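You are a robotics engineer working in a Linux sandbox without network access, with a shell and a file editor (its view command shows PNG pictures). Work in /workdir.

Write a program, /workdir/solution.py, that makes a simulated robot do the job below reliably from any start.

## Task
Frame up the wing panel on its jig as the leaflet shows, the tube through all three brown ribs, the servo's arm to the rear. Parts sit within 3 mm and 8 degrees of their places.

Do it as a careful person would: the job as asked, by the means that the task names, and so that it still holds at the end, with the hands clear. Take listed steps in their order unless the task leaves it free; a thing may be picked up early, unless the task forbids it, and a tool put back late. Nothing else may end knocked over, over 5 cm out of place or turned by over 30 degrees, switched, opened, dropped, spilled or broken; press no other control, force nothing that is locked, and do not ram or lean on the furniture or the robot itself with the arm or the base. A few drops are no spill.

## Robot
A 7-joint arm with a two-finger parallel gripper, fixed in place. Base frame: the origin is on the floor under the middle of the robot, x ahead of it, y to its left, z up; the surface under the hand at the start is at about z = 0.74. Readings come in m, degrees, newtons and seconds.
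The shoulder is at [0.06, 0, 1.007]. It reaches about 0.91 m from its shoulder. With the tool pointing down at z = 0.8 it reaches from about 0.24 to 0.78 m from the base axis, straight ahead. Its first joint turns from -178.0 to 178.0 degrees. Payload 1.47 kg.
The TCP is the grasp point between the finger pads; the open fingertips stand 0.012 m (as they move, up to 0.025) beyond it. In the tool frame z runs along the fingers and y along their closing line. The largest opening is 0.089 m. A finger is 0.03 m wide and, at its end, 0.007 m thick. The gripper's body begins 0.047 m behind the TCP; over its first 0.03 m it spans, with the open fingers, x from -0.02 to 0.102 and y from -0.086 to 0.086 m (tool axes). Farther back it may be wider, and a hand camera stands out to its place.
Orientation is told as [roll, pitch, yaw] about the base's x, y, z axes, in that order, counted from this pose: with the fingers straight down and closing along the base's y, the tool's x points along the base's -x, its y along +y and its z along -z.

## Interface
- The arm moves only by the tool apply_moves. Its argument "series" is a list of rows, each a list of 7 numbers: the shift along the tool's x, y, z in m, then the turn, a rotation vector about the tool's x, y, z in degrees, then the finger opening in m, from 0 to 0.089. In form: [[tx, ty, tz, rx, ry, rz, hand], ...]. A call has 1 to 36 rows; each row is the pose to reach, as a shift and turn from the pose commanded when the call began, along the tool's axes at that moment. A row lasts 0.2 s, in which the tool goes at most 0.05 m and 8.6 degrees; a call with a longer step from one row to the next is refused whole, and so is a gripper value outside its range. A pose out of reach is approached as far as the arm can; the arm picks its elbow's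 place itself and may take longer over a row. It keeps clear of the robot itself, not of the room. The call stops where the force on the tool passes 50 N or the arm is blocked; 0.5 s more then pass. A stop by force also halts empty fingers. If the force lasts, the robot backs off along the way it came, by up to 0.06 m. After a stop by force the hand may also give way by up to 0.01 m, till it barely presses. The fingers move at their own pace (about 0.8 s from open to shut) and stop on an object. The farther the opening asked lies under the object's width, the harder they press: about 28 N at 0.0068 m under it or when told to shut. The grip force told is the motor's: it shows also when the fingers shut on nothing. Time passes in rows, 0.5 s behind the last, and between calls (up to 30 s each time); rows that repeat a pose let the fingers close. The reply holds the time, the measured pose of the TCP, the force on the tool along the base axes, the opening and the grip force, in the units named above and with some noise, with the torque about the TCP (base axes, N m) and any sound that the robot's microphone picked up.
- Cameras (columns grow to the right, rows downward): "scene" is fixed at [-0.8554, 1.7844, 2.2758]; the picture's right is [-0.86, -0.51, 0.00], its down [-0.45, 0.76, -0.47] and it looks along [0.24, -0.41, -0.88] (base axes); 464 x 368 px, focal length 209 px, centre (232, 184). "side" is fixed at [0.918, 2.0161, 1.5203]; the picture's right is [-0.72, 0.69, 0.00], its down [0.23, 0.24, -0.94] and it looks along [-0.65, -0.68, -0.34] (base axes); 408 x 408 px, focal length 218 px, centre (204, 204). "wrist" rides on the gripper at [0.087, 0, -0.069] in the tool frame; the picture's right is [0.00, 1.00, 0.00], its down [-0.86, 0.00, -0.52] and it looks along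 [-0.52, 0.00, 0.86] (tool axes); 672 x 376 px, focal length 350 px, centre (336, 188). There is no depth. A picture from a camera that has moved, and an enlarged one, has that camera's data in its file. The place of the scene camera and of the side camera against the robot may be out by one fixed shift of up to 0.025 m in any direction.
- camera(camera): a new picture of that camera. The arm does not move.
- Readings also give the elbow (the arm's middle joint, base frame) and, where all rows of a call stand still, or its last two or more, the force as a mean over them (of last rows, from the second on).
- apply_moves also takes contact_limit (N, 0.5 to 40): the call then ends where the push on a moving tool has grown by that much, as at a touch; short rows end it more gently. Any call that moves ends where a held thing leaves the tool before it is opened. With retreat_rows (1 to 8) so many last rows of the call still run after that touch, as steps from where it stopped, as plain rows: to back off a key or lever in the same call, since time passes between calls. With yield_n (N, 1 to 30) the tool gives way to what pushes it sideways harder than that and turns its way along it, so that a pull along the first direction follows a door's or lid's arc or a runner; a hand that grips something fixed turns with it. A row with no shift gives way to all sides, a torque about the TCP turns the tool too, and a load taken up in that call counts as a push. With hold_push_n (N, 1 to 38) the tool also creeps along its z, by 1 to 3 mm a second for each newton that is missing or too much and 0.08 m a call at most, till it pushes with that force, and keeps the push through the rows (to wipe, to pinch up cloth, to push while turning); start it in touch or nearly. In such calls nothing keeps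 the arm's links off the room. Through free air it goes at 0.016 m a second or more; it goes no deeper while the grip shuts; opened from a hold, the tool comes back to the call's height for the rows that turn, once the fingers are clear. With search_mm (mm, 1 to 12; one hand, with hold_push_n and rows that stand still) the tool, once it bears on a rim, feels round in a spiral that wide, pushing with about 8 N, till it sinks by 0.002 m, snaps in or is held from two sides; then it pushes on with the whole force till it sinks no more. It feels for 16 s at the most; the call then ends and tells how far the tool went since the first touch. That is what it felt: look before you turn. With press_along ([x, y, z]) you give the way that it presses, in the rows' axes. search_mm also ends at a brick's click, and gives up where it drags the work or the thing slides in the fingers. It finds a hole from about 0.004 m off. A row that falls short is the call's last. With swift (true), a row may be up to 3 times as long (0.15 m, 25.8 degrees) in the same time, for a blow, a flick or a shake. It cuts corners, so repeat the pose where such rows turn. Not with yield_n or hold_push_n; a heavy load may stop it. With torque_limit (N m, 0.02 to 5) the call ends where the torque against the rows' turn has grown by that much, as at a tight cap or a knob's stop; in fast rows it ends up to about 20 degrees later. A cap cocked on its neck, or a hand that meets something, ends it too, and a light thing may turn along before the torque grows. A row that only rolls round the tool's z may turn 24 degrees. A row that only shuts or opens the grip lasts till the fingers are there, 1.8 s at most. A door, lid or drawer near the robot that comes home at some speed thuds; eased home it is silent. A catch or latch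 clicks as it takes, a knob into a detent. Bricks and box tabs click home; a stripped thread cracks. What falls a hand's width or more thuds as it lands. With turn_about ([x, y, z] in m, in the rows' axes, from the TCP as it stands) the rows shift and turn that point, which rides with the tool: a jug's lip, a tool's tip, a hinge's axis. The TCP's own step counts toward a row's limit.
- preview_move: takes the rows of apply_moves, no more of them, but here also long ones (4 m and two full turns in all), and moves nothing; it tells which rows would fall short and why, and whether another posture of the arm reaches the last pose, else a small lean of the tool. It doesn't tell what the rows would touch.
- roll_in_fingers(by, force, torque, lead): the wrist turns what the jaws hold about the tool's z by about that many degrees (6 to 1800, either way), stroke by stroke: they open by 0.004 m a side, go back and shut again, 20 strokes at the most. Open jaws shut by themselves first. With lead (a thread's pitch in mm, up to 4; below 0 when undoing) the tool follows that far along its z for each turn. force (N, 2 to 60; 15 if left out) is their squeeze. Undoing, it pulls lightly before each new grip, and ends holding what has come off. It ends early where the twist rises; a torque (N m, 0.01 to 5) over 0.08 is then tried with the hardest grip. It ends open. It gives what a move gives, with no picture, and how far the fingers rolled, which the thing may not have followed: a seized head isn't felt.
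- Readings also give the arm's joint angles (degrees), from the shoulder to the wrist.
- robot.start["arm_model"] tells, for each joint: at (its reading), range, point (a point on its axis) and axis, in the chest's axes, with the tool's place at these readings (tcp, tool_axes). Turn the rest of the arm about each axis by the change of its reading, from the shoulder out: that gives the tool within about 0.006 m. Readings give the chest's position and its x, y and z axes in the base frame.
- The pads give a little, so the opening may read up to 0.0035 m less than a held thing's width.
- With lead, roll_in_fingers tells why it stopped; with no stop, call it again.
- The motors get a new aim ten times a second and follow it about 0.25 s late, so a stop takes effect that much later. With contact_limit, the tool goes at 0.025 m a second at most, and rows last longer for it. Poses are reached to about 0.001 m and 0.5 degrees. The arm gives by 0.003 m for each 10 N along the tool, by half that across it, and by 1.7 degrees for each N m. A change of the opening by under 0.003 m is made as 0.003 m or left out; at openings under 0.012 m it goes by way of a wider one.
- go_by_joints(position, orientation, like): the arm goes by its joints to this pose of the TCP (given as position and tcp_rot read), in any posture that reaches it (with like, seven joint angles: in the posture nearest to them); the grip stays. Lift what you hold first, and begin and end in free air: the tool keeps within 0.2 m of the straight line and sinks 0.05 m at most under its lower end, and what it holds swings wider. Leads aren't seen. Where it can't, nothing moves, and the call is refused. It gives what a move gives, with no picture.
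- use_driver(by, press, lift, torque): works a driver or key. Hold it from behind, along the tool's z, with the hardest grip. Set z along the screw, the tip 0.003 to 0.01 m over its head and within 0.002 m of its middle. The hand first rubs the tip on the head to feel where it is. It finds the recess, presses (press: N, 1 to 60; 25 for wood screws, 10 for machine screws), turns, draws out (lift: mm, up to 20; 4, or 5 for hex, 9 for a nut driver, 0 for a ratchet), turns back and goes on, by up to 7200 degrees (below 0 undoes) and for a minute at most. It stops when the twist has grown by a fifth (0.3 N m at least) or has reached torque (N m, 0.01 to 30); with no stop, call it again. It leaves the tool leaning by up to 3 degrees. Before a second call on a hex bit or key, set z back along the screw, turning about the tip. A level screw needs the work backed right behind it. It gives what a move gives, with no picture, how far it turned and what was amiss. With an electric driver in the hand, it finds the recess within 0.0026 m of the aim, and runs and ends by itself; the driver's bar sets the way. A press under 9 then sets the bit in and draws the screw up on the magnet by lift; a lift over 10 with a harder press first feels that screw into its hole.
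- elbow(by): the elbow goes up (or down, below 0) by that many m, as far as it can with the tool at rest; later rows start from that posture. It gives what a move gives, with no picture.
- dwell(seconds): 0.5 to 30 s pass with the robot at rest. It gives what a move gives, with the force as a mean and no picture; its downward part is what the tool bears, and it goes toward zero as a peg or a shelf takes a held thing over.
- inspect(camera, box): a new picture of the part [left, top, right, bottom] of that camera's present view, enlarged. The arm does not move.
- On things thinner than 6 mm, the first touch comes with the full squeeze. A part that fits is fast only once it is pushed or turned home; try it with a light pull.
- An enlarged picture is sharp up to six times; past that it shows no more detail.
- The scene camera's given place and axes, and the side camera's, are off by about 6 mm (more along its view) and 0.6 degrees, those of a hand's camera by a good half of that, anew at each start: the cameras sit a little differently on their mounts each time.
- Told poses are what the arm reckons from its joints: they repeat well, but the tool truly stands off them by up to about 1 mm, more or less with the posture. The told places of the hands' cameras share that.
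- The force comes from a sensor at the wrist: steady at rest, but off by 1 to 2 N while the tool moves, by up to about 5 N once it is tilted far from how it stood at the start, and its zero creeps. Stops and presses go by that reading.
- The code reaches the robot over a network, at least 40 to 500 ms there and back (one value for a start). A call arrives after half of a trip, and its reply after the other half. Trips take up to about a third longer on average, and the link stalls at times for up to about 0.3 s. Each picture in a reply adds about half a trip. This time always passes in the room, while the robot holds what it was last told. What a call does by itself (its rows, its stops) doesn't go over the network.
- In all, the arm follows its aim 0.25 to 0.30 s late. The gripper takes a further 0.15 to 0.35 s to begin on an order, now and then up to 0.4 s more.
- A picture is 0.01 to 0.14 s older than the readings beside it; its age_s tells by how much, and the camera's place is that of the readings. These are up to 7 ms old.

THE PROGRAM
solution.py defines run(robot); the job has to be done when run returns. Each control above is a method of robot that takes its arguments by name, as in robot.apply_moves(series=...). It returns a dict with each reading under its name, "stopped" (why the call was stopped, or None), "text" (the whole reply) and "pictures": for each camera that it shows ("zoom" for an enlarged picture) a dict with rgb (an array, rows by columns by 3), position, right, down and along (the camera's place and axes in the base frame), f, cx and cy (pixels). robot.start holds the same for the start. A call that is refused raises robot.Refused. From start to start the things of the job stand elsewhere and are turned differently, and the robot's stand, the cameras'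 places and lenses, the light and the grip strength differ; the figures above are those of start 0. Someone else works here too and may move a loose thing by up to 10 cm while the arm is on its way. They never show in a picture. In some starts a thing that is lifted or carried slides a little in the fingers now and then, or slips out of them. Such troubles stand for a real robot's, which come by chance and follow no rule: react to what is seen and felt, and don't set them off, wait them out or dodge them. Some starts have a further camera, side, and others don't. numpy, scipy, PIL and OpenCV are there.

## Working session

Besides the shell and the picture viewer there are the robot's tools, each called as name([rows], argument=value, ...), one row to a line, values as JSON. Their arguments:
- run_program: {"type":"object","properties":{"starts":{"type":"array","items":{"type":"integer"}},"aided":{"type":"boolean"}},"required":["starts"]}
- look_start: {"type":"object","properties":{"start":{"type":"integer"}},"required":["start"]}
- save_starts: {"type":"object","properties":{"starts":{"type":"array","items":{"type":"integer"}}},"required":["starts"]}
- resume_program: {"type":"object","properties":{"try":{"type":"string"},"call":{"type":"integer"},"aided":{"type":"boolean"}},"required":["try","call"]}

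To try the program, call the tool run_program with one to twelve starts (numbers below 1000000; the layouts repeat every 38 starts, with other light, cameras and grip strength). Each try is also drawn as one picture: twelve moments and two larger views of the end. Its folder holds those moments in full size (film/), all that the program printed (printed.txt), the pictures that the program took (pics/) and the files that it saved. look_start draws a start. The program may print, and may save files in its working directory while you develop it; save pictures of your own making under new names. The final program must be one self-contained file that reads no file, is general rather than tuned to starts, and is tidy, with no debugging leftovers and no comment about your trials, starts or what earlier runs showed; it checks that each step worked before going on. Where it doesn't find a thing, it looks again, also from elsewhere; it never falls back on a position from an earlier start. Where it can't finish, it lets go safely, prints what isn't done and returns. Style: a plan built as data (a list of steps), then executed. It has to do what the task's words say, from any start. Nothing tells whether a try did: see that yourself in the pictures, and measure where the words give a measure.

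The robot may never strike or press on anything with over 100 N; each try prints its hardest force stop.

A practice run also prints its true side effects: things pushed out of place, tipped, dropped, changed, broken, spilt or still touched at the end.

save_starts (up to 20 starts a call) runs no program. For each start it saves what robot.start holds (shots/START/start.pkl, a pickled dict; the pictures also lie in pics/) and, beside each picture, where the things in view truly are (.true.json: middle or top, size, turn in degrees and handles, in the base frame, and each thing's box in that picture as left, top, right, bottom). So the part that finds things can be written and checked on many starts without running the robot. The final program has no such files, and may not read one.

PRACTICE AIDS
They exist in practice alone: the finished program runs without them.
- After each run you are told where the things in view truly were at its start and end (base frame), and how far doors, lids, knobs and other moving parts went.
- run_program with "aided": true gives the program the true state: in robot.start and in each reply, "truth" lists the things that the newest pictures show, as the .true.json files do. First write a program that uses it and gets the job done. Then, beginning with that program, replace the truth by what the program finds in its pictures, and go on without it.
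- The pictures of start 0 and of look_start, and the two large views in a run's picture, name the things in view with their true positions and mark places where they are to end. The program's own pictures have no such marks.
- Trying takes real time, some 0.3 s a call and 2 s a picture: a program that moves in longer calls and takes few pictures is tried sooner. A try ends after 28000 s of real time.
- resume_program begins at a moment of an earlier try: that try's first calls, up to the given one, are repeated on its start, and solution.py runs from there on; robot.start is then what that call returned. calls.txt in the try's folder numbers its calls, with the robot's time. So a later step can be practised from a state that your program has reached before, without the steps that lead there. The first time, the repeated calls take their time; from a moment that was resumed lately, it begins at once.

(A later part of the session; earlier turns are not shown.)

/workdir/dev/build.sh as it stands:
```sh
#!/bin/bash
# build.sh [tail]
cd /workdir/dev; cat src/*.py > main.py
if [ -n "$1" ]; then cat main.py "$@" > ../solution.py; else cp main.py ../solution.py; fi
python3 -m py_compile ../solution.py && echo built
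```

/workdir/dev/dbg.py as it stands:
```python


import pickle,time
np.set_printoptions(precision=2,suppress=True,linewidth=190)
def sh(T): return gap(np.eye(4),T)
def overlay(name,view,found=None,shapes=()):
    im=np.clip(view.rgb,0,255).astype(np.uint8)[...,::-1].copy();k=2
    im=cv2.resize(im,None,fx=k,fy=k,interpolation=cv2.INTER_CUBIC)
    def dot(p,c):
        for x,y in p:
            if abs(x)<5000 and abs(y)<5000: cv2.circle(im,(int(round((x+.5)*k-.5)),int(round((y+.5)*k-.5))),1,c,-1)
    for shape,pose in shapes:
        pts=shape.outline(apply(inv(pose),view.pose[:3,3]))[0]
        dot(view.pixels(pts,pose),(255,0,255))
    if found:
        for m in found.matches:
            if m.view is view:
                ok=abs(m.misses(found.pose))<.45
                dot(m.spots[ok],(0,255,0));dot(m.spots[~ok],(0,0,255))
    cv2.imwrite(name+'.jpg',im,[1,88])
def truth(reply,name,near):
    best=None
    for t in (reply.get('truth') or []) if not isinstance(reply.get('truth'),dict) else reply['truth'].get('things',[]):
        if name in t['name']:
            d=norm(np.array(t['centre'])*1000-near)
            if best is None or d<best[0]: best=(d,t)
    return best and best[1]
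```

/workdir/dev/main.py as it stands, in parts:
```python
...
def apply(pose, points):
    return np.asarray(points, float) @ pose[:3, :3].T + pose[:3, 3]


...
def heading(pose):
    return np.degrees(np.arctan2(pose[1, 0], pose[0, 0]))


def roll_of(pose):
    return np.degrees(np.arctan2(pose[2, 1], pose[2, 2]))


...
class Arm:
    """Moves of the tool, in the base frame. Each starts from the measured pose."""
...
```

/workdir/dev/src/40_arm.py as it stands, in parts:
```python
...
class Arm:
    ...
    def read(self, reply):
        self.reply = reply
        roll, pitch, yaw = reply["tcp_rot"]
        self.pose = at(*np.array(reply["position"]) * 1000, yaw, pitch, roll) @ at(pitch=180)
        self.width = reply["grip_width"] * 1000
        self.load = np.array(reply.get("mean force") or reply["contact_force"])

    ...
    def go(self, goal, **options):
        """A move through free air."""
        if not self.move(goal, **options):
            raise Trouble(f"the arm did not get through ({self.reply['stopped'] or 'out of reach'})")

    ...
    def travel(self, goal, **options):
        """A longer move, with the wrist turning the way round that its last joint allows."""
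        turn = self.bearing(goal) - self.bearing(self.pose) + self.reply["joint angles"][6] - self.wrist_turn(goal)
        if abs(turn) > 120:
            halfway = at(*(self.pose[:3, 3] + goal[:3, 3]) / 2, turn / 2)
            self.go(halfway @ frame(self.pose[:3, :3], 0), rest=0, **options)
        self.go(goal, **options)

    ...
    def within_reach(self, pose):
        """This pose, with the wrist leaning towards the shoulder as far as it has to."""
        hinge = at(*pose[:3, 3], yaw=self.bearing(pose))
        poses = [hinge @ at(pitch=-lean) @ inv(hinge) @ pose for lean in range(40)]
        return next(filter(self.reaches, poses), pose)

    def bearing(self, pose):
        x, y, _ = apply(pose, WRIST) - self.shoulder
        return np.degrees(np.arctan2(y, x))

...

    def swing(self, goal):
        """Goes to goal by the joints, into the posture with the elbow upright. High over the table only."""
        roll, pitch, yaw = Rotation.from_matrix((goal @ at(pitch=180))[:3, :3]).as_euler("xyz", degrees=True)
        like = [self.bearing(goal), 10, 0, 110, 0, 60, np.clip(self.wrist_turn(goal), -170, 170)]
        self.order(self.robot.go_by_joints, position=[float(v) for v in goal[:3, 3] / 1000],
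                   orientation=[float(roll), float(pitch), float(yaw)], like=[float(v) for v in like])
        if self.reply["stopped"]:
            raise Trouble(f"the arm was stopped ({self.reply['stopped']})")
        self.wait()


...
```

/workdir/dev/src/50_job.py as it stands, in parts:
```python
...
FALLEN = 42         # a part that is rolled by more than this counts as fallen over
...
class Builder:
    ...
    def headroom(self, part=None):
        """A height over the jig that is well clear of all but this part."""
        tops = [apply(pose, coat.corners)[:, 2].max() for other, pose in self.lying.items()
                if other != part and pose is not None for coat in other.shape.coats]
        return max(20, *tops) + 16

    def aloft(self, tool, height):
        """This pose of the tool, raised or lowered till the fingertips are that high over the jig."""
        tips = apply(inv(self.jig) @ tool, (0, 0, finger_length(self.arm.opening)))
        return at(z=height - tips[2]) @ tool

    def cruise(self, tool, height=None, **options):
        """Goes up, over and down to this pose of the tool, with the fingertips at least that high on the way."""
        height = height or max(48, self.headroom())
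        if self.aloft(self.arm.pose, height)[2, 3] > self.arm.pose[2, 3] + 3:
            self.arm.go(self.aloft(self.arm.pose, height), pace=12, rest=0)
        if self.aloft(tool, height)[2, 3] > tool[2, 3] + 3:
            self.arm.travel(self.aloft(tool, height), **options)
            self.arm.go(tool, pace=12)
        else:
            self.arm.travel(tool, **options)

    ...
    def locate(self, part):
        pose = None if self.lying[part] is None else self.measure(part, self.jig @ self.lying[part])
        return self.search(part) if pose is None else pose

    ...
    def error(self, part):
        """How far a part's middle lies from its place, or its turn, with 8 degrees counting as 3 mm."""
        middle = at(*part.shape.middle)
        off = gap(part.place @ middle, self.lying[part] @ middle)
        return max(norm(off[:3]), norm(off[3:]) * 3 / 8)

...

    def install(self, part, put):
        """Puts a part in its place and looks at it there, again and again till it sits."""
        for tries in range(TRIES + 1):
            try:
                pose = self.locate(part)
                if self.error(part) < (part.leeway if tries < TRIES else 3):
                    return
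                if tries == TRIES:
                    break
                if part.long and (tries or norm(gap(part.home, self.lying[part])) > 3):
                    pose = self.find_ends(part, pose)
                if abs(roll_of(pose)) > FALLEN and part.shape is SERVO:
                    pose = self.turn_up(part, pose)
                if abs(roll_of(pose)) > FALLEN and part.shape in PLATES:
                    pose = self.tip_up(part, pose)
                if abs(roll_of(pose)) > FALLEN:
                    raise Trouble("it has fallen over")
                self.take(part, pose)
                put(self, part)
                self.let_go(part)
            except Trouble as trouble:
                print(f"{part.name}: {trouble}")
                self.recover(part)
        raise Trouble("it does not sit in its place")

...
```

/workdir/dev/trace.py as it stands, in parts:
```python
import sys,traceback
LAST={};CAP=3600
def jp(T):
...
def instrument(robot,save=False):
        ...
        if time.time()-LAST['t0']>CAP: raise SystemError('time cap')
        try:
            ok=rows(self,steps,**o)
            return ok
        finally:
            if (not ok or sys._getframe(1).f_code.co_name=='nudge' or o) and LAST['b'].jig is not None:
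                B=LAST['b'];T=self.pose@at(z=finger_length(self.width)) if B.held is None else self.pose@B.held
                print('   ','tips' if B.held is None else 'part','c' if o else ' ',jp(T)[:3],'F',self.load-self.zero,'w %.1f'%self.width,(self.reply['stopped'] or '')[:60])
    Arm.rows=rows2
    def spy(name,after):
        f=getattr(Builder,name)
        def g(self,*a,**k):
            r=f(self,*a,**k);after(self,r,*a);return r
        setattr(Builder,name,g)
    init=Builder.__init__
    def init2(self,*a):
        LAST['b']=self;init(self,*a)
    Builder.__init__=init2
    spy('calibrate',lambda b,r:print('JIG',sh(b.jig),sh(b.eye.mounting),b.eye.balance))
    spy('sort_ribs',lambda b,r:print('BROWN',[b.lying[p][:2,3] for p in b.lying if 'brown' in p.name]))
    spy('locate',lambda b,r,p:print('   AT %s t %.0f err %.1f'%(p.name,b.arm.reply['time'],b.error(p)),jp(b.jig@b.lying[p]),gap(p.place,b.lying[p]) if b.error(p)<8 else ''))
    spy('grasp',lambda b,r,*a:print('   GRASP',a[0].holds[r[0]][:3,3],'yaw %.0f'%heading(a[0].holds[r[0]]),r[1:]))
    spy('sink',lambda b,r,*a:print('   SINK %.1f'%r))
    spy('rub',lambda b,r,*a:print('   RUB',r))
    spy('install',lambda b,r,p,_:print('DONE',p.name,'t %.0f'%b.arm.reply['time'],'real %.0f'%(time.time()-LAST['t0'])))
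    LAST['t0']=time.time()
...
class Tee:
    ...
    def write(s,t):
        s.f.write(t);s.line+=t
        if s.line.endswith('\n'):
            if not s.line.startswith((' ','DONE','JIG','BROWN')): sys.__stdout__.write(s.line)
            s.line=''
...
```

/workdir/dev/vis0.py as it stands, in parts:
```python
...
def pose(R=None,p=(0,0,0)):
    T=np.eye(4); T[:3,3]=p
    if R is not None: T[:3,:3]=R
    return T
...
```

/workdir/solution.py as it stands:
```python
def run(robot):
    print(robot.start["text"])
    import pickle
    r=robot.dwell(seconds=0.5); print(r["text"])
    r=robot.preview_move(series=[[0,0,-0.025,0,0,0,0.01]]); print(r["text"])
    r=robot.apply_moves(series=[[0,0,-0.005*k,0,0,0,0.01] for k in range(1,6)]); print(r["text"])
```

View /tmp/m.jpg

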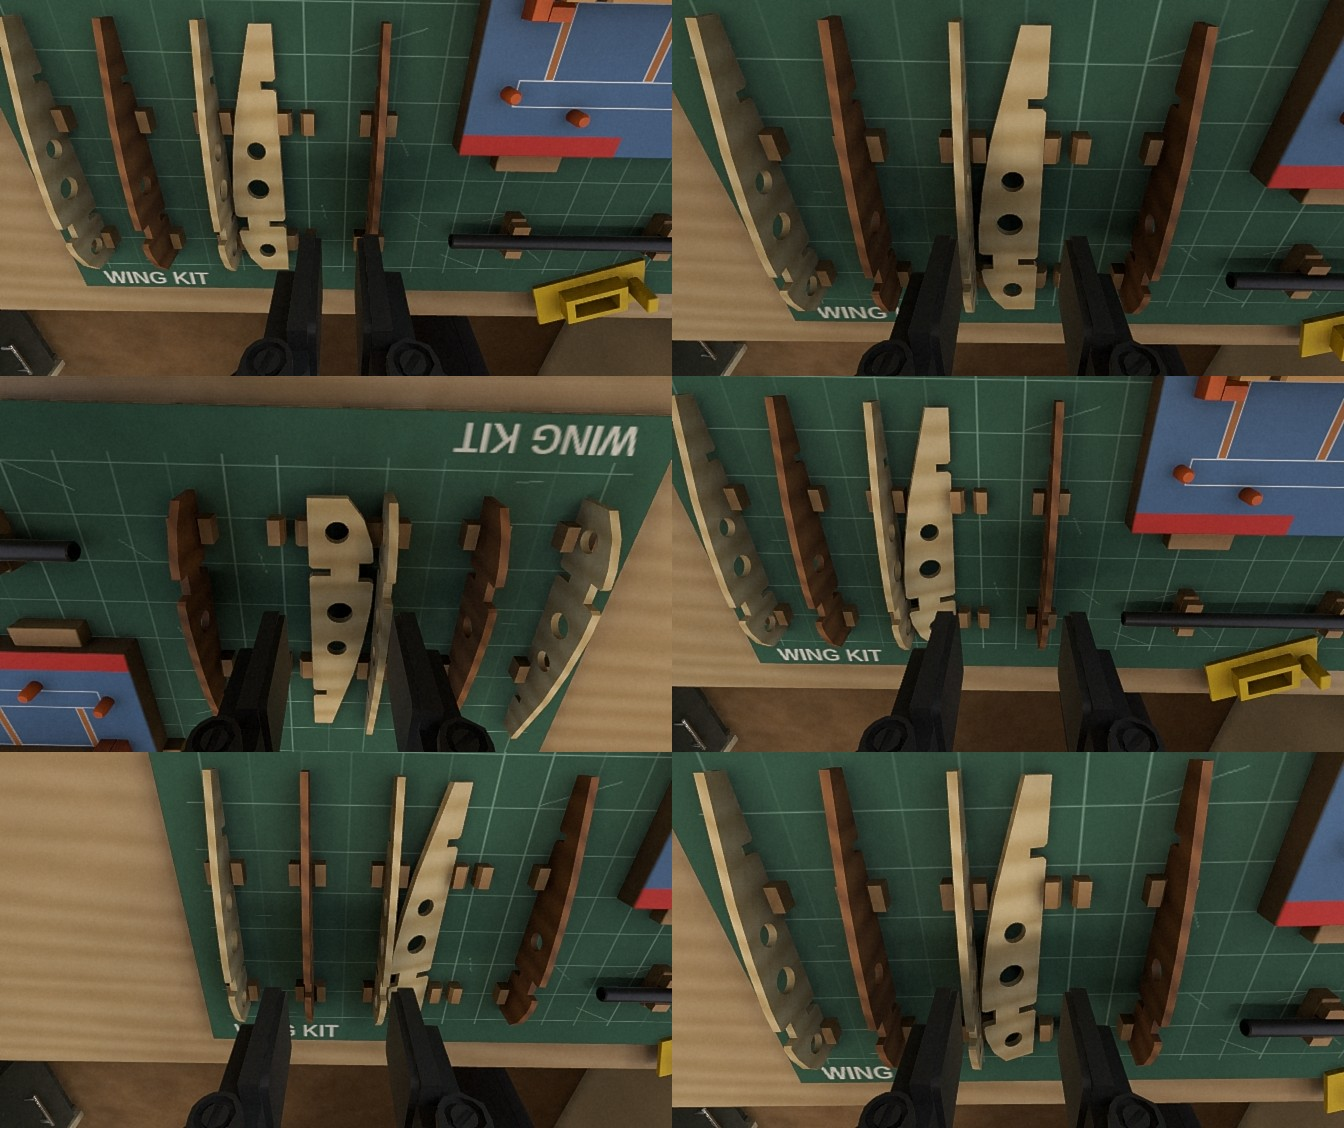

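```bash
cd /workdir/dev; python3 - <<'E'
p='trace.py';s=open(p).read()
s=s.replace('''    Arm.rows=rows2
''','''    Arm.rows=rows2
    JL=open('joints.txt','w',buffering=1);rd=Arm.read
    def read2(self,reply):
        rd(self,reply)
        if hasattr(self,'shoulder'):
            f=sys._getframe(1);names=[]
            while f and len(names)<6: names.append(f.f_code.co_name);f=f.f_back
            names=[n for n in names if n not in('order','rows','rows2','move','go','g')]
            print('%.1f'%reply['time'],self.pose[:3,3].round(),'hd %.0f'%heading(self.pose),'b %.0f'%self.bearing(self.pose),np.round(reply['joint angles']),np.round(np.array(reply['elbow'])*1000),*names,file=JL)
    Arm.read=read2
''')
open(p,'w').write(s)
E
sed 's/CAP=3600/CAP=700/' trace.py > trace_s.py; ./build.sh dbg.py trace_s.py
```

```text
built
```

run_program(starts=[325,318,326,320])

```text
start 325: the program ran to its end; ended at 439 s after 342 calls; force stops 0; side effects: none; picture: runs/033_start325/film.png
truly, at the start (base frame, m): tall slotted spar middle [0.55, -0.266, 0.757], turned 0.0 degrees; low slotted spar middle [0.55, -0.3, 0.755], turned 0.0 degrees; root rib middle [0.626, 0.261, 0.761], turned -90.0 degrees; root rib middle [0.461, 0.187, 0.761], turned -90.0 degrees; wing rib middle [0.461, 0.335, 0.761], turned -90.0 degrees; wing rib middle [0.626, 0.224, 0.761], turned -90.0 degrees; carbon joiner tube middle [0.42, 0.07, 0.761], turned -90.0 degrees; servo mount middle [0.407, -0.109, 0.759], turned 149.0 degrees; wing servo middle [0.421, -0.197, 0.764], turned 107.0 degrees; carbon top spar middle [0.55, -0.334, 0.762], turned 0.0 degrees; leading edge strip middle [0.55, -0.368, 0.766], turned 0.0 degrees; trailing edge strip middle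 [0.55, -0.414, 0.763], turned 0.0 degrees; green kit board middle [0.55, -0.04, 0.751], turned -90.0 degrees; wing jig middle [0.57, -0.04, 0.759], turned -90.0 degrees
truly, at the end (base frame, m): tall slotted spar middle [0.533, -0.04, 0.769], turned -90.0 degrees; root rib middle [0.461, 0.298, 0.761], turned -90.0 degrees; root rib middle [0.626, 0.261, 0.761], turned -90.0 degrees; root rib middle [0.461, 0.187, 0.761], turned -90.0 degrees; wing rib middle [0.461, 0.335, 0.761], turned -90.0 degrees; wing rib middle [0.626, 0.335, 0.761], turned -90.0 degrees; leading edge strip middle [0.55, -0.368, 0.766], turned 0.0 degrees; trailing edge strip middle [0.55, -0.414, 0.763], turned 0.0 degrees; field tray middle [0.545, 0.63, 0.755], turned 0.0 degrees; sunscreen middle [0.415, 0.585, 0.781], turned -100.0 degrees; stopwatch middle [0.414, 0.666, 0.748], turned -75.0 degrees; wing jig middle [0.569, -0.04, 0.759], turned -90.0 degrees; green kit board middle [0.55, -0.04, 0.751], turned -90.0 degrees
pale rib at -160 mm: it is not between the fingers
pale rib at 0 mm: the arm did not get through (out of reach)
Could not put in the pale rib at 0 mm: the arm did not get through (out of reach).
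Not done: put in the pale rib at 0 mm; put in the pale rib at 40 mm; put in the brown rib at 80 mm; put in the brown rib at 120 mm; put in the brown rib at 160 mm; put in the tube; put in the servo mount; put in the servo; put in the trailing edge; put in the leading edge; put in the top spar; clear the hand

start 318: the program ran to its end; ended at 436 s after 359 calls; force stops 0; side effects: wg jig is still touched; picture: runs/033_start318/film.png
truly, at the start (base frame, m): tall slotted spar middle [0.65, -0.266, 0.757], turned 0.0 degrees; low slotted spar middle [0.65, -0.3, 0.755], turned 0.0 degrees; root rib middle [0.561, 0.298, 0.761], turned -90.0 degrees; root rib middle [0.726, 0.261, 0.761], turned -90.0 degrees; root rib middle [0.561, 0.187, 0.761], turned -90.0 degrees; wing rib middle [0.561, 0.335, 0.761], turned -90.0 degrees; wing rib middle [0.561, 0.261, 0.761], turned -90.0 degrees; wing rib middle [0.561, 0.224, 0.761], turned -90.0 degrees; wing rib middle [0.726, 0.335, 0.761], turned -90.0 degrees; wing rib middle [0.726, 0.298, 0.761], turned -90.0 degrees; wing rib middle [0.726, 0.224, 0.761], turned -90.0 degrees; carbon joiner tube middle [0.52, 0.07, 0.761], turned -90.0 degrees; servo mount middle [0.472, 0.048, 0.759], turned -156.0 degrees; wing servo middle [0.544, -0.141, 0.764], turned 10.0 degrees; carbon top spar middle [0.65, -0.334, 0.762], turned 0.0 degrees; leading edge strip middle [0.65, -0.368, 0.766], turned 0.0 degrees
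truly, at the end (base frame, m): tall slotted spar middle [0.633, -0.041, 0.769], turned -90.0 degrees; low slotted spar middle [0.703, -0.041, 0.767], turned -90.0 degrees; root rib middle [0.561, 0.298, 0.761], turned -90.0 degrees; root rib middle [0.726, 0.261, 0.761], turned -90.0 degrees; root rib middle [0.561, 0.187, 0.761], turned -90.0 degrees; wing rib middle [0.561, 0.335, 0.761], turned -90.0 degrees; wing rib middle [0.561, 0.261, 0.761], turned -90.0 degrees; wing rib middle [0.561, 0.224, 0.761], turned -90.0 degrees; wing rib middle [0.726, 0.335, 0.761], turned -90.0 degrees; wing rib middle [0.726, 0.298, 0.761], turned -90.0 degrees; wing rib middle [0.665, -0.201, 0.773], turned -90.0 degrees; servo mount middle [0.472, 0.047, 0.759], turned -156.0 degrees; carbon top spar middle [0.65, -0.334, 0.762], turned 0.0 degrees; leading edge strip middle [0.65, -0.368, 0.766], turned 0.0 degrees; trailing edge strip middle [0.65, -0.414, 0.763], turned 0.0 degrees; wing jig middle [0.669, -0.041, 0.759], turned -90.0 degrees
tall spar: it is not between the fingers
Traceback (most recent call last):
  File "solution.py", line 1435, in run
    try: (globals().get('test') or run0)(robot)
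         ~~~~~~~~~~~~~~~~~~~~~~~~~~~~~~~^^^^^^^
  File "solution.py", line 1314, in run
    action(builder, *arguments)
    ~~~~~~^^^^^^^^^^^^^^^^^^^^^
  File "solution.py", line 1405, in g
    r=f(self,*a,**k);after(self,r,*a);return r
  File "solution.py", line 1253, in install
    self.let_go(part)
    ~~~~~~~~~~~^^^^^^
  File "solution.py", line 1169, in let_go
    arm.go(arm.pose @ at(z=-25), pace=6, rest=0)
    ~~~~~~^^^^^^^^^^^^^^^^^^^^^^^^^^^^^^^^^^^^^^
  File "solution.py", line 646, in go
    if not self.move(goal, **options):
           ~~~~~~~~~^^^^^^^^^^^^^^^^^
  File "solution.py", line 637, in move
    if not self.rows(steps + steps[-1:] * rest, **options):
           ~~~~~~~~~^^^^^^^^^^^^^^^^^^^^^^^^^^^^^^^^^^^^^^
  File "solution.py", line 1384, in rows2
    if time.time()-LAST['t0']>CAP: raise SystemError('time cap')
                                   ^^^^^^^^^^^^^^^^^^^^^^^^^^^^^
SystemError: time cap

start 326: the program ran to its end; ended at 453 s after 320 calls; force stops 0; side effects: wg rib7 is still touched; picture: runs/033_start326/film.png
truly, at the start (base frame, m): tall slotted spar middle [0.55, -0.316, 0.757], turned 0.0 degrees; low slotted spar middle [0.55, -0.35, 0.755], turned 0.0 degrees; root rib middle [0.461, 0.248, 0.761], turned -90.0 degrees; root rib middle [0.626, 0.211, 0.761], turned -90.0 degrees; root rib middle [0.461, 0.137, 0.761], turned -90.0 degrees; wing rib middle [0.461, 0.285, 0.761], turned -90.0 degrees; wing rib middle [0.461, 0.211, 0.761], turned -90.0 degrees; wing rib middle [0.461, 0.174, 0.761], turned -90.0 degrees; wing rib middle [0.626, 0.285, 0.761], turned -90.0 degrees; wing rib middle [0.626, 0.248, 0.761], turned -90.0 degrees; wing rib middle [0.626, 0.174, 0.761], turned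 -90.0 degrees; carbon joiner tube middle [0.42, 0.02, 0.761], turned -90.0 degrees; servo mount middle [0.393, -0.141, 0.759], turned 121.0 degrees; wing servo middle [0.376, -0.212, 0.764], turned 92.0 degrees; carbon top spar middle [0.55, -0.384, 0.762], turned 0.0 degrees; leading edge strip middle [0.55, -0.418, 0.766], turned 0.0 degrees
truly, at the end (base frame, m): tall slotted spar middle [0.533, -0.09, 0.769], turned -90.0 degrees; low slotted spar middle [0.603, -0.089, 0.767], turned -90.0 degrees; root rib middle [0.461, 0.248, 0.761], turned -90.0 degrees; root rib middle [0.626, 0.211, 0.761], turned -90.0 degrees; root rib middle [0.461, 0.137, 0.761], turned -90.0 degrees; wing rib middle [0.461, 0.285, 0.761], turned -90.0 degrees; wing rib middle [0.565, -0.17, 0.773], turned -90.0 degrees; wing rib middle [0.565, -0.209, 0.773], turned -90.0 degrees; wing rib middle [0.626, 0.285, 0.761], turned -90.0 degrees; wing rib middle [0.567, -0.13, 0.792], turned -90.0 degrees; wing rib middle [0.565, -0.249, 0.773], turned -90.0 degrees; carbon joiner tube middle [0.42, 0.02, 0.761], turned -90.0 degrees; servo mount middle [0.393, -0.141, 0.759], turned 121.0 degrees; wing servo middle [0.376, -0.212, 0.764], turned 92.0 degrees; carbon top spar middle [0.55, -0.384, 0.762], turned 0.0 degrees; leading edge strip middle [0.55, -0.418, 0.766], turned 0.0 degrees
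Traceback (most recent call last):
  File "solution.py", line 1435, in run
    try: (globals().get('test') or run0)(robot)
         ~~~~~~~~~~~~~~~~~~~~~~~~~~~~~~~^^^^^^^
  File "solution.py", line 1314, in run
    action(builder, *arguments)
    ~~~~~~^^^^^^^^^^^^^^^^^^^^^
  File "solution.py", line 1405, in g
    r=f(self,*a,**k);after(self,r,*a);return r
  File "solution.py", line 1252, in install
    put(self, part)
    ~~~^^^^^^^^^^^^
  File "solution.py", line 1123, in lower
    if not arm.move(aim @ stop @ inv(self.held), pace=4, turn=4, rest=2, contact_limit=5):
           ~~~~~~~~^^^^^^^^^^^^^^^^^^^^^^^^^^^^^^^^^^^^^^^^^^^^^^^^^^^^^^^^^^^^^^^^^^^^^^
  File "solution.py", line 637, in move
    if not self.rows(steps + steps[-1:] * rest, **options):
           ~~~~~~~~~^^^^^^^^^^^^^^^^^^^^^^^^^^^^^^^^^^^^^^
  File "solution.py", line 1384, in rows2
    if time.time()-LAST['t0']>CAP: raise SystemError('time cap')
                                   ^^^^^^^^^^^^^^^^^^^^^^^^^^^^^
SystemError: time cap

start 320: the program ran to its end; ended at 486 s after 323 calls; force stops 0; side effects: wg rib6 is still touched; picture: runs/033_start320/film.png
truly, at the start (base frame, m): tall slotted spar middle [0.307, -0.542, 0.757], turned -45.0 degrees; low slotted spar middle [0.283, -0.566, 0.755], turned -45.0 degrees; root rib middle [0.643, -0.08, 0.761], turned -135.0 degrees; root rib middle [0.733, -0.222, 0.761], turned -135.0 degrees; root rib middle [0.564, -0.158, 0.761], turned -135.0 degrees; wing rib middle [0.669, -0.053, 0.761], turned -135.0 degrees; wing rib middle [0.617, -0.106, 0.761], turned -135.0 degrees; wing rib middle [0.59, -0.132, 0.761], turned -135.0 degrees; wing rib middle [0.786, -0.17, 0.761], turned -135.0 degrees; wing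 rib middle [0.707, -0.249, 0.761], turned -135.0 degrees; carbon joiner tube middle [0.453, -0.212, 0.761], turned -135.0 degrees; servo mount middle [0.298, -0.291, 0.758], turned -69.0 degrees; wing servo middle [0.283, -0.397, 0.764], turned 140.0 degrees; carbon top spar middle [0.259, -0.59, 0.762], turned -45.0 degrees; leading edge strip middle [0.235, -0.614, 0.766], turned -45.0 degrees; trailing edge strip middle [0.202, -0.646, 0.763], turned -45.0 degrees
truly, at the end (base frame, m): tall slotted spar middle [0.455, -0.371, 0.769], turned -135.0 degrees; low slotted spar middle [0.505, -0.42, 0.767], turned -135.0 degrees; root rib middle [0.733, -0.222, 0.761], turned -135.0 degrees; root rib middle [0.564, -0.158, 0.761], turned -135.0 degrees; wing rib middle [0.669, -0.054, 0.761], turned -135.0 degrees; wing rib middle [0.422, -0.45, 0.773], turned -135.0 degrees; wing rib middle [0.393, -0.478, 0.773], turned -135.0 degrees; wing rib middle [0.477, -0.394, 0.793], turned -135.0 degrees; wing rib middle [0.449, -0.422, 0.773], turned -135.0 degrees; wing rib middle [0.365, -0.506, 0.773], turned -135.0 degrees; carbon top spar middle [0.259, -0.59, 0.762], turned -45.0 degrees; leading edge strip middle [0.235, -0.614, 0.766], turned -45.0 degrees; trailing edge strip middle [0.203, -0.646, 0.763], turned -45.0 degrees; wing jig middle [0.481, -0.396, 0.759], turned -135.0 degrees; green kit board middle [0.467, -0.382, 0.751], turned -135.0 degrees; wing panel leaflet middle [0.793, -0.533, 0.873], turned -132.0 degrees
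Traceback (most recent call last):
  File "solution.py", line 1435, in run
    try: (globals().get('test') or run0)(robot)
         ~~~~~~~~~~~~~~~~~~~~~~~~~~~~~~~^^^^^^^
  File "solution.py", line 1314, in run
    action(builder, *arguments)
    ~~~~~~^^^^^^^^^^^^^^^^^^^^^
  File "solution.py", line 1405, in g
    r=f(self,*a,**k);after(self,r,*a);return r
  File "solution.py", line 1252, in install
    put(self, part)
    ~~~^^^^^^^^^^^^
  File "solution.py", line 1123, in lower
    if not arm.move(aim @ stop @ inv(self.held), pace=4, turn=4, rest=2, contact_limit=5):
           ~~~~~~~~^^^^^^^^^^^^^^^^^^^^^^^^^^^^^^^^^^^^^^^^^^^^^^^^^^^^^^^^^^^^^^^^^^^^^^
  File "solution.py", line 637, in move
    if not self.rows(steps + steps[-1:] * rest, **options):
           ~~~~~~~~~^^^^^^^^^^^^^^^^^^^^^^^^^^^^^^^^^^^^^^
  File "solution.py", line 1384, in rows2
    if time.time()-LAST['t0']>CAP: raise SystemError('time cap')
                                   ^^^^^^^^^^^^^^^^^^^^^^^^^^^^^
SystemError: time cap
```

```bash
cd /workdir/runs; for s in 325 326; do echo == $s; grep -E "travel" 033_start$s/joints.txt | cut -c1-130 | sed 's/  */ /g' | tail -n +1 | awk 'NR%1==0' | head -70; done
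```

```text
== 325
40.2 [431. 258. 895.] hd 0 b 39 [ 46. -4. -9. 137. -13. 38. 47.] [ 89. 18. 1303.] travel
41.9 [562. 258. 895.] hd 0 b 30 [ 39. 16. -11. 113. -4. 41. 31.] [ 167. 74. 1275.] travel
46.5 [ 329. -304. 820.] hd -0 b -49 [ 8. 4. -56. 141. 7. 36. -54.] [ 118. -36. 1297.] travel
48.0 [ 331. -225. 821.] hd -0 b -40 [ 11. -11. -53. 152. -15. 36. -29.] [ 44. -46. 1301.] travel
50.4 [ 550. -224. 821.] hd -0 b -25 [ 10. 30. -38. 110. 24. 49. -41.] [ 243. -0. 1242.] travel
51.9 [ 551. -305. 821.] hd 0 b -32 [ 0. 37. -38. 100. 27. 54. -49.] [ 268. -32. 1217.] travel
55.7 [ 529. -265. 835.] hd 0 b -29 [ 7. 28. -40. 110. 24. 50. -46.] [ 237. -13. 1246.] travel
70.9 [550. -19. 825.] hd -90 b -2 [ 53. 28. -58. 121. 33. 48. 64.] [ 193. 103. 1252.] travel
131.9 [495. 181. 833.] hd -90 b 23 [ 82. 23. -61. 126. 28. 46. 93.] [ 125. 130. 1267.] travel
133.5 [575. 181. 835.] hd -90 b 19 [ 65. 35. -52. 107. 34. 54. 87.] [ 181. 158. 1228.] travel
136.0 [575. -39. 833.] hd -90 b -4 [ 48. 32. -57. 115. 35. 52. 62.] [ 213. 103. 1241.] travel
137.5 [495. -39. 835.] hd -90 b -5 [ 65. 17. -71. 133. 24. 44. 67.] [ 148. 73. 1282.] travel
141.3 [ 331. -340. 835.] hd -0 b -52 [ 53. -24. -103. 133. -32. 46. -28.] [ 23. -132. 1271.] travel
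142.8 [ 331. -258. 834.] hd -0 b -43 [ 32. -20. -77. 146. -30. 43. -21.] [ 12. -91. 1286.] travel
145.2 [ 550. -258. 835.] hd 0 b -28 [ 106. -38. -126. 105. -37. 57. -4.] [ 158. -186. 1218.] travel
146.7 [ 550. -339. 834.] hd 0 b -35 [ 106. -45. -128. 93. -39. 61. -12.] [ 161. -210. 1192.] travel
148.7 [ 530. -299. 835.] hd 0 b -32 [ 102. -38. -126. 104. -37. 57. -8.] [ 145. -193. 1217.] travel
164.0 [620. -18. 824.] hd -90 b -2 [ 143. -34. -139. 104. -28. 52. 106.] [ 238. -92. 1227.] travel
192.7 [563. 181. 834.] hd -90 b 20 [ 158. -30. -133. 111. -28. 51. 129.] [ 239. -32. 1243.] travel
194.3 [645. 179. 834.] hd -90 b 17 [ 163. -45. -134. 88. -35. 62. 128.] [ 294. -33. 1188.] travel
196.6 [644. -40. 834.] hd -90 b -4 [ 139. -40. -134. 97. -33. 58. 107.] [ 248. -114. 1208.] travel
198.2 [564. -39. 834.] hd -90 b -4 [ 126. -27. -127. 118. -28. 49. 105.] [ 189. -104. 1254.] travel
201.9 [617. 185. 835.] hd -0 b 18 [ 152. -50. -118. 95. -48. 65. 46.] [ 294. -73. 1176.] travel
203.4 [616. 265. 834.] hd 0 b 26 [ 165. -53. -122. 86. -48. 68. 51.] [ 314. -22. 1161.] travel
205.7 [618. 224. 834.] hd 0 b 22 [ 159. -51. -120. 90. -48. 67. 49.] [ 305. -47. 1169.] travel
217.8 [602. 111. 830.] hd 0 b 12 [ 139. -46. -116. 104. -47. 61. 42.] [ 262. -111. 1195.] travel
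222.7 [599. 71. 863.] hd 0 b 8 [ 132. -43. -112. 105. -44. 64. 36.] [ 238. -126. 1210.] travel
224.2 [600. 151. 863.] hd -0 b 16 [ 143. -45. -114. 101. -45. 66. 44.] [ 266. -94. 1200.] travel
227.0 [536. 28. 896.] hd 0 b 4 [ 96. -30. -88. 131. -45. 47. 35.] [ 127. -139. 1262.] travel
228.6 [608. 28. 896.] hd -0 b 3 [ 117. -34. -106. 116. -46. 50. 34.] [ 186. -135. 1241.] travel
230.5 [605. 188. 895.] hd 0 b 21 [ 143. -37. -112. 108. -49. 55. 52.] [ 241. -77. 1230.] travel
231.8 [537. 187. 896.] hd -0 b 24 [ 129. -28. -100. 123. -45. 49. 54.] [ 192. -82. 1261.] travel
235.5 [601. 103. 834.] hd 2 b 11 [ 138. -45. -116. 104. -46. 62. 38.] [ 259. -114. 1197.] travel
237.0 [600. 183. 834.] hd 2 b 19 [ 149. -48. -117. 100. -47. 63. 46.] [ 284. -79. 1187.] travel
239.3 [628. 144. 834.] hd 2 b 14 [ 148. -50. -118. 95. -48. 65. 41.] [ 287. -89. 1178.] travel
254.8 [ 581. -184. 829.] hd 0 b -19 [ 109. -45. -117. 104. -46. 61. 10.] [ 177. -197. 1197.] travel
277.9 [ 556. -239. 835.] hd -0 b -26 [ 102. -45. -116. 104. -46. 62. 4.] [ 151. -210. 1197.] travel
279.4 [ 556. -160. 834.] hd -0 b -18 [ 104. -41. -113. 112. -45. 58. 12.] [ 158. -189. 1215.] travel
282.7 [452. 186. 834.] hd -0 b 25 [ 128. -26. -101. 133. -37. 48. 52.] [ 186. -79. 1265.] travel
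284.2 [451. 265. 834.] hd -0 b 34 [ 148. -31. -110. 124. -38. 51. 61.] [ 227. -45. 1249.] travel
286.4 [453. 225. 835.] hd -0 b 30 [ 139. -28. -106. 129. -37. 49. 57.] [ 207. -63. 1258.] travel
303.6 [ 559. -143. 833.] hd -0 b -16 [ 107. -40. -115. 112. -44. 58. 14.] [ 165. -181. 1219.] travel
327.8 [ 556. -200. 835.] hd -0 b -22 [ 104. -42. -116. 109. -44. 59. 7.] [ 155. -194. 1211.] travel
329.3 [ 556. -119. 834.] hd 0 b -14 [ 107. -39. -113. 115. -44. 56. 16.] [ 164. -177. 1223.] travel
332.6 [452. 222. 834.] hd 0 b 30 [ 138. -28. -106. 129. -36. 49. 56.] [ 205. -63. 1259.] travel
334.1 [452. 303. 834.] hd 0 b 38 [ 157. -34. -114. 119. -39. 53. 65.] [ 245. -27. 1239.] travel
335.8 [454. 261. 835.] hd -0 b 34 [ 147. -31. -110. 125. -38. 51. 61.] [ 225. -48. 1250.] travel
352.7 [ 556. -105. 835.] hd -0 b -12 [ 108. -37. -114. 116. -42. 55. 17.] [ 167. -168. 1228.] travel
377.8 [ 556. -159. 834.] hd 0 b -18 [ 105. -39. -115. 113. -43. 56. 11.] [ 158. -182. 1221.] travel
380.1 [556. -80. 834.] hd -0 b -9 [ 110. -37. -113. 117. -42. 56. 20.] [ 172. -163. 1229.] travel
383.2 [617. 259. 835.] hd -0 b 25 [ 165. -52. -123. 87. -45. 67. 50.] [ 310. -22. 1167.] travel
384.7 [616. 338. 834.] hd 0 b 31 [ 175. -62. -118. 73. -53. 75. 56.] [ 333. 24. 1124.] travel
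386.9 [619. 298. 835.] hd -0 b 28 [ 168. -59. -117. 80. -54. 73. 55.] [ 328. -8. 1136.] travel
404.0 [559. -64. 833.] hd -0 b -7 [ 107. -47. -105. 116. -53. 62. 28.] [ 175. -198. 1197.] travel
430.7 [ 555. -119. 834.] hd -0 b -13 [ 103. -48. -105. 114. -53. 63. 22.] [ 159. -209. 1195.] travel
432.2 [556. -40. 835.] hd -0 b -4 [ 109. -46. -104. 117. -52. 62. 31.] [ 180. -190. 1202.] travel
435.4 [617. 296. 835.] hd 0 b 28 [ 168. -59. -117. 80. -53. 73. 55.] [ 327. -9. 1139.] travel
437.0 [617. 363. 835.] hd -0 b 33 [175. -80. -92. 66. -80. 92. 62.] [ 352. 29. 1055.] travel
== 326
42.1 [437. 214. 903.] hd 0 b 33 [ 43. -8. -11. 140. -13. 38. 41.] [ 72. -2. 1304.] travel
44.1 [569. 214. 904.] hd 0 b 25 [ 37. 13. -14. 116. -3. 41. 26.] [ 158. 59. 1282.] travel
48.9 [ 328. -358. 822.] hd 0 b -53 [ -1. 14. -52. 132. 18. 40. -67.] [ 164. -43. 1283.] travel
50.8 [ 330. -277. 823.] hd 0 b -46 [ 10. -2. -56. 145. -3. 36. -43.] [ 87. -39. 1301.] travel
53.3 [ 548. -278. 823.] hd 0 b -30 [ 6. 35. -41. 104. 28. 52. -48.] [ 261. -14. 1226.] travel
55.1 [ 548. -358. 823.] hd 0 b -36 [ -6. 42. -39. 92. 30. 57. -54.] [ 281. -57. 1198.] travel
59.2 [ 529. -316. 835.] hd 0 b -34 [ 2. 34. -42. 103. 27. 54. -52.] [ 258. -28. 1227.] travel
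75.0 [546. -71. 825.] hd -90 b -8 [ 49. 31. -61. 121. 36. 50. 56.] [ 207. 99. 1246.] travel
121.0 [492. 129. 836.] hd -90 b 17 [ 86. 24. -72. 129. 32. 48. 83.] [ 119. 132. 1267.] travel
122.9 [571. 130. 835.] hd -90 b 14 [ 66. 35. -59. 112. 38. 54. 79.] [ 178. 157. 1230.] travel
125.5 [573. -91. 836.] hd -90 b -10 [ 44. 35. -61. 113. 38. 54. 54.] [ 228. 100. 1232.] travel
127.2 [492. -90. 835.] hd -90 b -12 [ 61. 23. -74. 132. 31. 46. 56.] [ 166. 87. 1271.] travel
131.2 [ 329. -393. 836.] hd 0 b -56 [ -4. 20. -54. 125. 23. 46. -73.] [ 187. -50. 1272.] travel
133.0 [ 330. -310. 836.] hd -0 b -49 [ 16. 3. -65. 140. 4. 39. -52.] [ 108. -36. 1299.] travel
135.6 [ 548. -311. 835.] hd -0 b -32 [ 4. 38. -44. 99. 30. 56. -51.] [ 271. -23. 1216.] travel
137.4 [ 549. -392. 836.] hd 0 b -39 [ -9. 45. -41. 85. 32. 62. -57.] [ 288. -72. 1185.] travel
140.3 [ 529. -350. 835.] hd 0 b -37 [ -1. 39. -44. 96. 31. 58. -56.] [ 274. -41. 1210.] travel
157.2 [617. -70. 824.] hd -90 b -7 [ 41. 44. -58. 103. 43. 59. 55.] [ 258. 113. 1198.] travel
262.0 [561. 129. 835.] hd -90 b 15 [ 71. 37. -64. 114. 41. 56. 77.] [ 168. 170. 1226.] travel
263.8 [641. 129. 834.] hd -90 b 12 [ 54. 47. -56. 93. 43. 63. 77.] [ 232. 166. 1184.] travel
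266.4 [644. -91. 835.] hd -89 b -9 [ 35. 47. -57. 94. 44. 63. 55.] [ 278. 97. 1186.] travel
268.2 [561. -90. 836.] hd -90 b -10 [ 49. 37. -66. 115. 41. 55. 52.] [ 223. 113. 1229.] travel
272.2 [614. 133. 835.] hd -0 b 14 [ 49. 35. -42. 101. 28. 55. -4.] [ 217. 129. 1224.] travel
274.0 [613. 214. 836.] hd 0 b 21 [ 53. 39. -40. 94. 29. 58. 3.] [ 216. 153. 1209.] travel
276.5 [616. 172. 835.] hd 0 b 17 [ 51. 37. -41. 98. 29. 56. -1.] [ 218. 140. 1217.] travel
294.4 [ 561. -201. 830.] hd 0 b -22 [ 20. 32. -47. 109. 30. 52. -42.] [ 248. 28. 1236.] travel
295.9 [ 556. -236. 830.] hd -0 b -25 [ 16. 34. -48. 107. 32. 53. -46.] [ 258. 17. 1229.] travel
322.4 [ 554. -290. 835.] hd -0 b -30 [ 9. 38. -47. 101. 32. 56. -51.] [ 270. -6. 1217.] travel
324.2 [ 553. -210. 836.] hd 0 b -23 [ 20. 31. -48. 110. 29. 52. -43.] [ 243. 25. 1241.] travel
327.7 [450. 134. 836.] hd 0 b 19 [ 69. 2. -50. 140. 2. 39. 17.] [ 113. 26. 1299.] travel
329.5 [449. 213. 836.] hd -0 b 28 [ 75. 10. -47. 132. 11. 42. 20.] [ 119. 72. 1290.] travel
331.4 [452. 172. 836.] hd -0 b 24 [ 73. 6. -50. 136. 7. 40. 18.] [ 117. 51. 1295.] travel
349.9 [ 552. -185. 836.] hd -0 b -21 [ 24. 29. -49. 113. 28. 51. -40.] [ 233. 35. 1247.] travel
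351.0 [ 556. -196. 835.] hd -0 b -22 [ 22. 31. -48. 110. 29. 52. -41.] [ 242. 30. 1241.] travel
367.1 [ 553. -250. 834.] hd -0 b -27 [ 14. 34. -47. 105. 31. 54. -47.] [ 258. 9. 1229.] travel
368.9 [ 554. -170. 836.] hd 0 b -19 [ 27. 29. -50. 114. 29. 50. -39.] [ 230. 42. 1247.] travel
372.4 [448. 169. 836.] hd 0 b 23 [ 73. 5. -49. 137. 6. 40. 19.] [ 116. 45. 1296.] travel
374.2 [449. 250. 835.] hd 0 b 33 [ 78. 14. -46. 128. 15. 43. 21.] [ 119. 96. 1283.] travel
376.1 [451. 210. 836.] hd 0 b 28 [ 76. 10. -48. 133. 11. 41. 20.] [ 118. 73. 1290.] travel
394.0 [ 556. -156. 836.] hd 0 b -17 [ 28. 28. -50. 114. 28. 50. -37.] [ 228. 44. 1249.] travel
420.6 [ 554. -210. 835.] hd -0 b -23 [ 20. 31. -48. 110. 30. 52. -43.] [ 244. 26. 1239.] travel
422.4 [ 553. -130. 835.] hd 0 b -15 [ 33. 26. -51. 117. 27. 49. -34.] [ 217. 52. 1255.] travel
425.7 [614. 208. 835.] hd 0 b 20 [ 53. 39. -41. 95. 30. 58. 2.] [ 216. 152. 1210.] travel
427.5 [614. 287. 834.] hd 0 b 28 [ 56. 45. -39. 85. 30. 61. 10.] [ 218. 177. 1186.] travel
430.1 [616. 247. 835.] hd -0 b 24 [ 54. 42. -40. 90. 30. 59. 6.] [ 218. 163. 1199.] travel
447.9 [ 555. -116. 835.] hd -0 b -13 [ 34. 26. -51. 117. 27. 49. -32.] [ 216. 56. 1254.] travel
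```

```bash
cd /workdir/dev; python3 - <<'E'
def edit(p,pairs):
    s=open(p).read()
    for a,b in pairs:
        assert s.count(a)==1,(a,s.count(a))
        s=s.replace(a,b)
    open(p,'w').write(s)
edit('src/40_arm.py',[
('''    def swing(self, goal):
''','''    def twisted(self):
        """Whether the upper arm has rolled so far that the first joint may run out of travel."""
        return abs(self.reply["joint angles"][2]) > 50

    def swing(self, goal):
''')])
edit('src/50_job.py',[
('''        height = height or max(48, self.headroom())
''','''        height = height or max(48, self.headroom())
        if self.held is None and self.arm.twisted():
            with suppress(Trouble):
                self.arm.go(self.arm.within_reach(self.aloft(self.arm.pose, height + 60)), pace=12, rest=0)
                self.arm.swing(self.arm.pose)
'''),
('''    def install(self, part, put):
''','''    def make_room(self, part, pose):
        """Puts in first those ribs of the racks that leave no room for a finger beside a fallen one."""
        for other, spot in list(self.lying.items()):
            if other.shape is RIB and abs(roll_of(spot)) < FALLEN and self.error(other) > 20:
                x, y, _ = apply(inv(self.jig @ spot) @ pose, (-14, 0, 12.5))
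                if abs(x) < 80 and abs(y) < 33:
                    self.install(other, Builder.lower)
                    pose = self.locate(part)
        return pose

    def install(self, part, put):
'''),
('''                if abs(roll_of(pose)) > FALLEN and part.shape in PLATES:
''','''                if abs(roll_of(pose)) > FALLEN and part.shape is RIB:
                    pose = self.make_room(part, pose)
                if abs(roll_of(pose)) > FALLEN and part.shape in PLATES:
''')])
E
cd ../runs; for f in 02[3-9]*/log.txt 03*/log.txt; do awk -v F=$f '/not between the fingers/{w=1;n=$0} w&&/   AT /{print substr(F,1,13), $0; w=0}' $f; done | cut -c1-120; cat ../dev/t8.py
```

```text
024_start61/l    AT low spar t 223 err 43.7 [ 47.97  41.02   6.65  -0.36   1.39 -87.33] 
026_start111/    AT low spar t 168 err 268.8 [ -33.25 -260.01  -11.48    0.21    0.08   -0.09] 
026_start41/l    AT tall spar t 133 err 88.8 [-20.84 -82.8    9.37  98.7   -2.31 -46.58] 
026_start95/l    AT trailing edge t 857 err 376.7 [ -28.22 -363.34   -1.16   -0.04   -0.01    0.45] 
026_start99/l    AT pale rib at 0 mm t 515 err 317.0 [ 44.45 313.12 -11.55   0.06  -0.21  -0.17] 
027_start0/lo    AT tall spar t 221 err 47.3 [  16.39   12.1     5.    101.07   -0.1  -106.29] 
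027_start0/lo    AT tall spar t 357 err 52.4 [  22.23   10.64    5.16  102.82    0.06 -104.2 ] 
027_start0/lo    AT pale rib at -160 mm t 958 err 157.9 [-160.87 -112.41   -8.77   94.04    0.29  123.69] 
027_start0/lo    AT pale rib at -160 mm t 984 err 157.9 [-161.01 -112.58   -8.92   93.64    0.45  123.57] 
027_start0/lo    AT pale rib at -160 mm t 1010 err 158.0 [-161.11 -112.4    -8.73   94.21    0.41  123.29] 
027_start0/lo    AT pale rib at -160 mm t 1036 err 157.9 [-160.91 -112.97   -9.     94.79    0.49  124.51] 
027_start0/lo    AT pale rib at -160 mm t 1061 err 158.0 [-161.15 -113.39   -8.83   93.99    0.36  125.05] 
027_start10/l    AT tall spar t 124 err 46.9 [ 17.2   -6.7    4.24 102.37  -0.05 -74.04] 
027_start10/l    AT low spar t 869 err 122.5 [  18.31 -117.79    4.06   57.42   -0.77  -52.34] 
028_start0/lo    AT tall spar t 184 err 214.8 [ -19.47 -217.81   -7.01  -28.66    0.08   -0.01] 
028_start201/    AT low spar t 152 err 266.9 [ -20.15 -259.84  -11.04   12.23   -0.21   -0.16] 
028_start201/    AT servo mount t 859 err 202.4 [-182.22 -149.19  -12.66   -0.16    0.27 -143.63] 
028_start41/l    AT pale rib at -120 mm t 507 err 376.7 [-103.65  243.15  -11.17    0.29   -0.14    0.26] 
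029_start99/l    AT servo mount t 879 err 194.6 [-193.94  -37.55  -12.59    0.45    0.22    8.22] 
030_start306/    AT tall spar t 106 err 226.4 [ -28.79 -226.06  -11.41   -0.15    0.06    0.16] 
030_start306/    AT tube t 828 err 116.0 [-127.03  122.45  -11.8     0.01   -0.76  -91.17] 
030_start308/    AT pale rib at -40 mm t 481 err 382.7 [ 54.27 338.07 -11.48  -0.15   0.04   0.27] 
030_start310/    AT servo mount t 816 err 189.4 [-188.71  -81.75  -12.63    0.12   -0.01  -80.54] 
030_start310/    AT servo mount t 855 err 149.0 [-149.59  -63.24  -12.18   -0.64    0.06  -62.57] 
030_start312/    AT tall spar t 102 err 225.3 [ -19.92 -226.02  -11.25  -11.08   -0.13    0.05] 
030_start312/    AT trailing edge t 1212 err 215.9 [  33.6  -211.53   19.16   -0.09    4.71  -34.23] 
031_start318/    AT pale rib at -120 mm t 276 err 418.2 [-109.5   271.77   -5.1   -91.37    3.4     0.64] 
031_start319/    AT tall spar t 99 err 50.2 [-32.58 -49.9    5.04   3.17  -1.96 -59.99] 
031_start319/    AT low spar t 200 err 265.7 [ -20.68 -259.78  -10.94    0.07   -0.05   -0.04] 
031_start319/    AT servo t 929 err 181.0 [-160.43 -145.42  -11.53    0.34   -0.39   82.84] 
031_start324/    AT top spar t 1026 err 276.7 [   4.88 -269.97    1.33   92.22   -0.69   -8.94] 
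031_start328/    AT servo t 876 err 133.2 [-126.93 -102.32  -10.15   -0.16   -1.05  -33.18] 
031_start328/    AT leading edge t 1039 err 332.1 [ -16.76 -327.5    -1.81    0.09   -0.03   -0.03] 
033_start318/    AT tall spar t 249 err 19.0 [-23.45  14.35   0.31   0.16   0.15 -90.07] 
033_start325/    AT pale rib at -160 mm t 237 err 346.3 [ 44.6  182.88   0.52  -0.02  -0.15   1.82] 
def test(robot):
    mode={0.4136:0,0.3823:1,0.3737:2}.get(round(robot.start['position'][0],4))
    if mode is None: return run0(robot)
    global TRIES;TRIES=4
    plan=make_plan()
    b=Builder(robot,[a[0] for _,_,a in plan if a])
    b.find_jig();b.calibrate();b.sort_ribs()
    def topple(p,spot,side):
        b.take(p,b.locate(p))
        b.carry(p,b.jig@spot)
        b.arm.move(b.jig@at(z=25)@spot@at(roll=side*35)@inv(b.held),pace=5,turn=4)
        b.arm.move(b.jig@at(z=9)@spot@at(roll=side*35)@inv(b.held),pace=3)
        b.arm.grip(50);b.lying[p]=spot;b.held=None;b.arm.move(at(z=40)@b.arm.pose)
        print('toppled',p.name,side,sh(spot))
    steps=[a for _,_,a in plan if a]
    for k,(p,put) in enumerate(steps[:5]):
        if k==0: topple(p,*[(at(2,19,0,-110),-1),(at(0,-10,0,-50),1),(at(7,-10,0,-78),1)][mode])
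        if k==2: topple(p,*[(at(-150,-110,MAT,126),1),(at(-4,60,16,10),1),(at(-170,-20,MAT,-90),1)][mode])
        if k==3 and mode!=1: topple(p,*[(at(-4,60,16,-10),-1),None,(at(-4,20,16,0),-1)][mode])
        if k==4: break
        try: b.install(p,put)
        except Trouble as t: print('FAILED',p.name,t);break
    b.withdraw()
```

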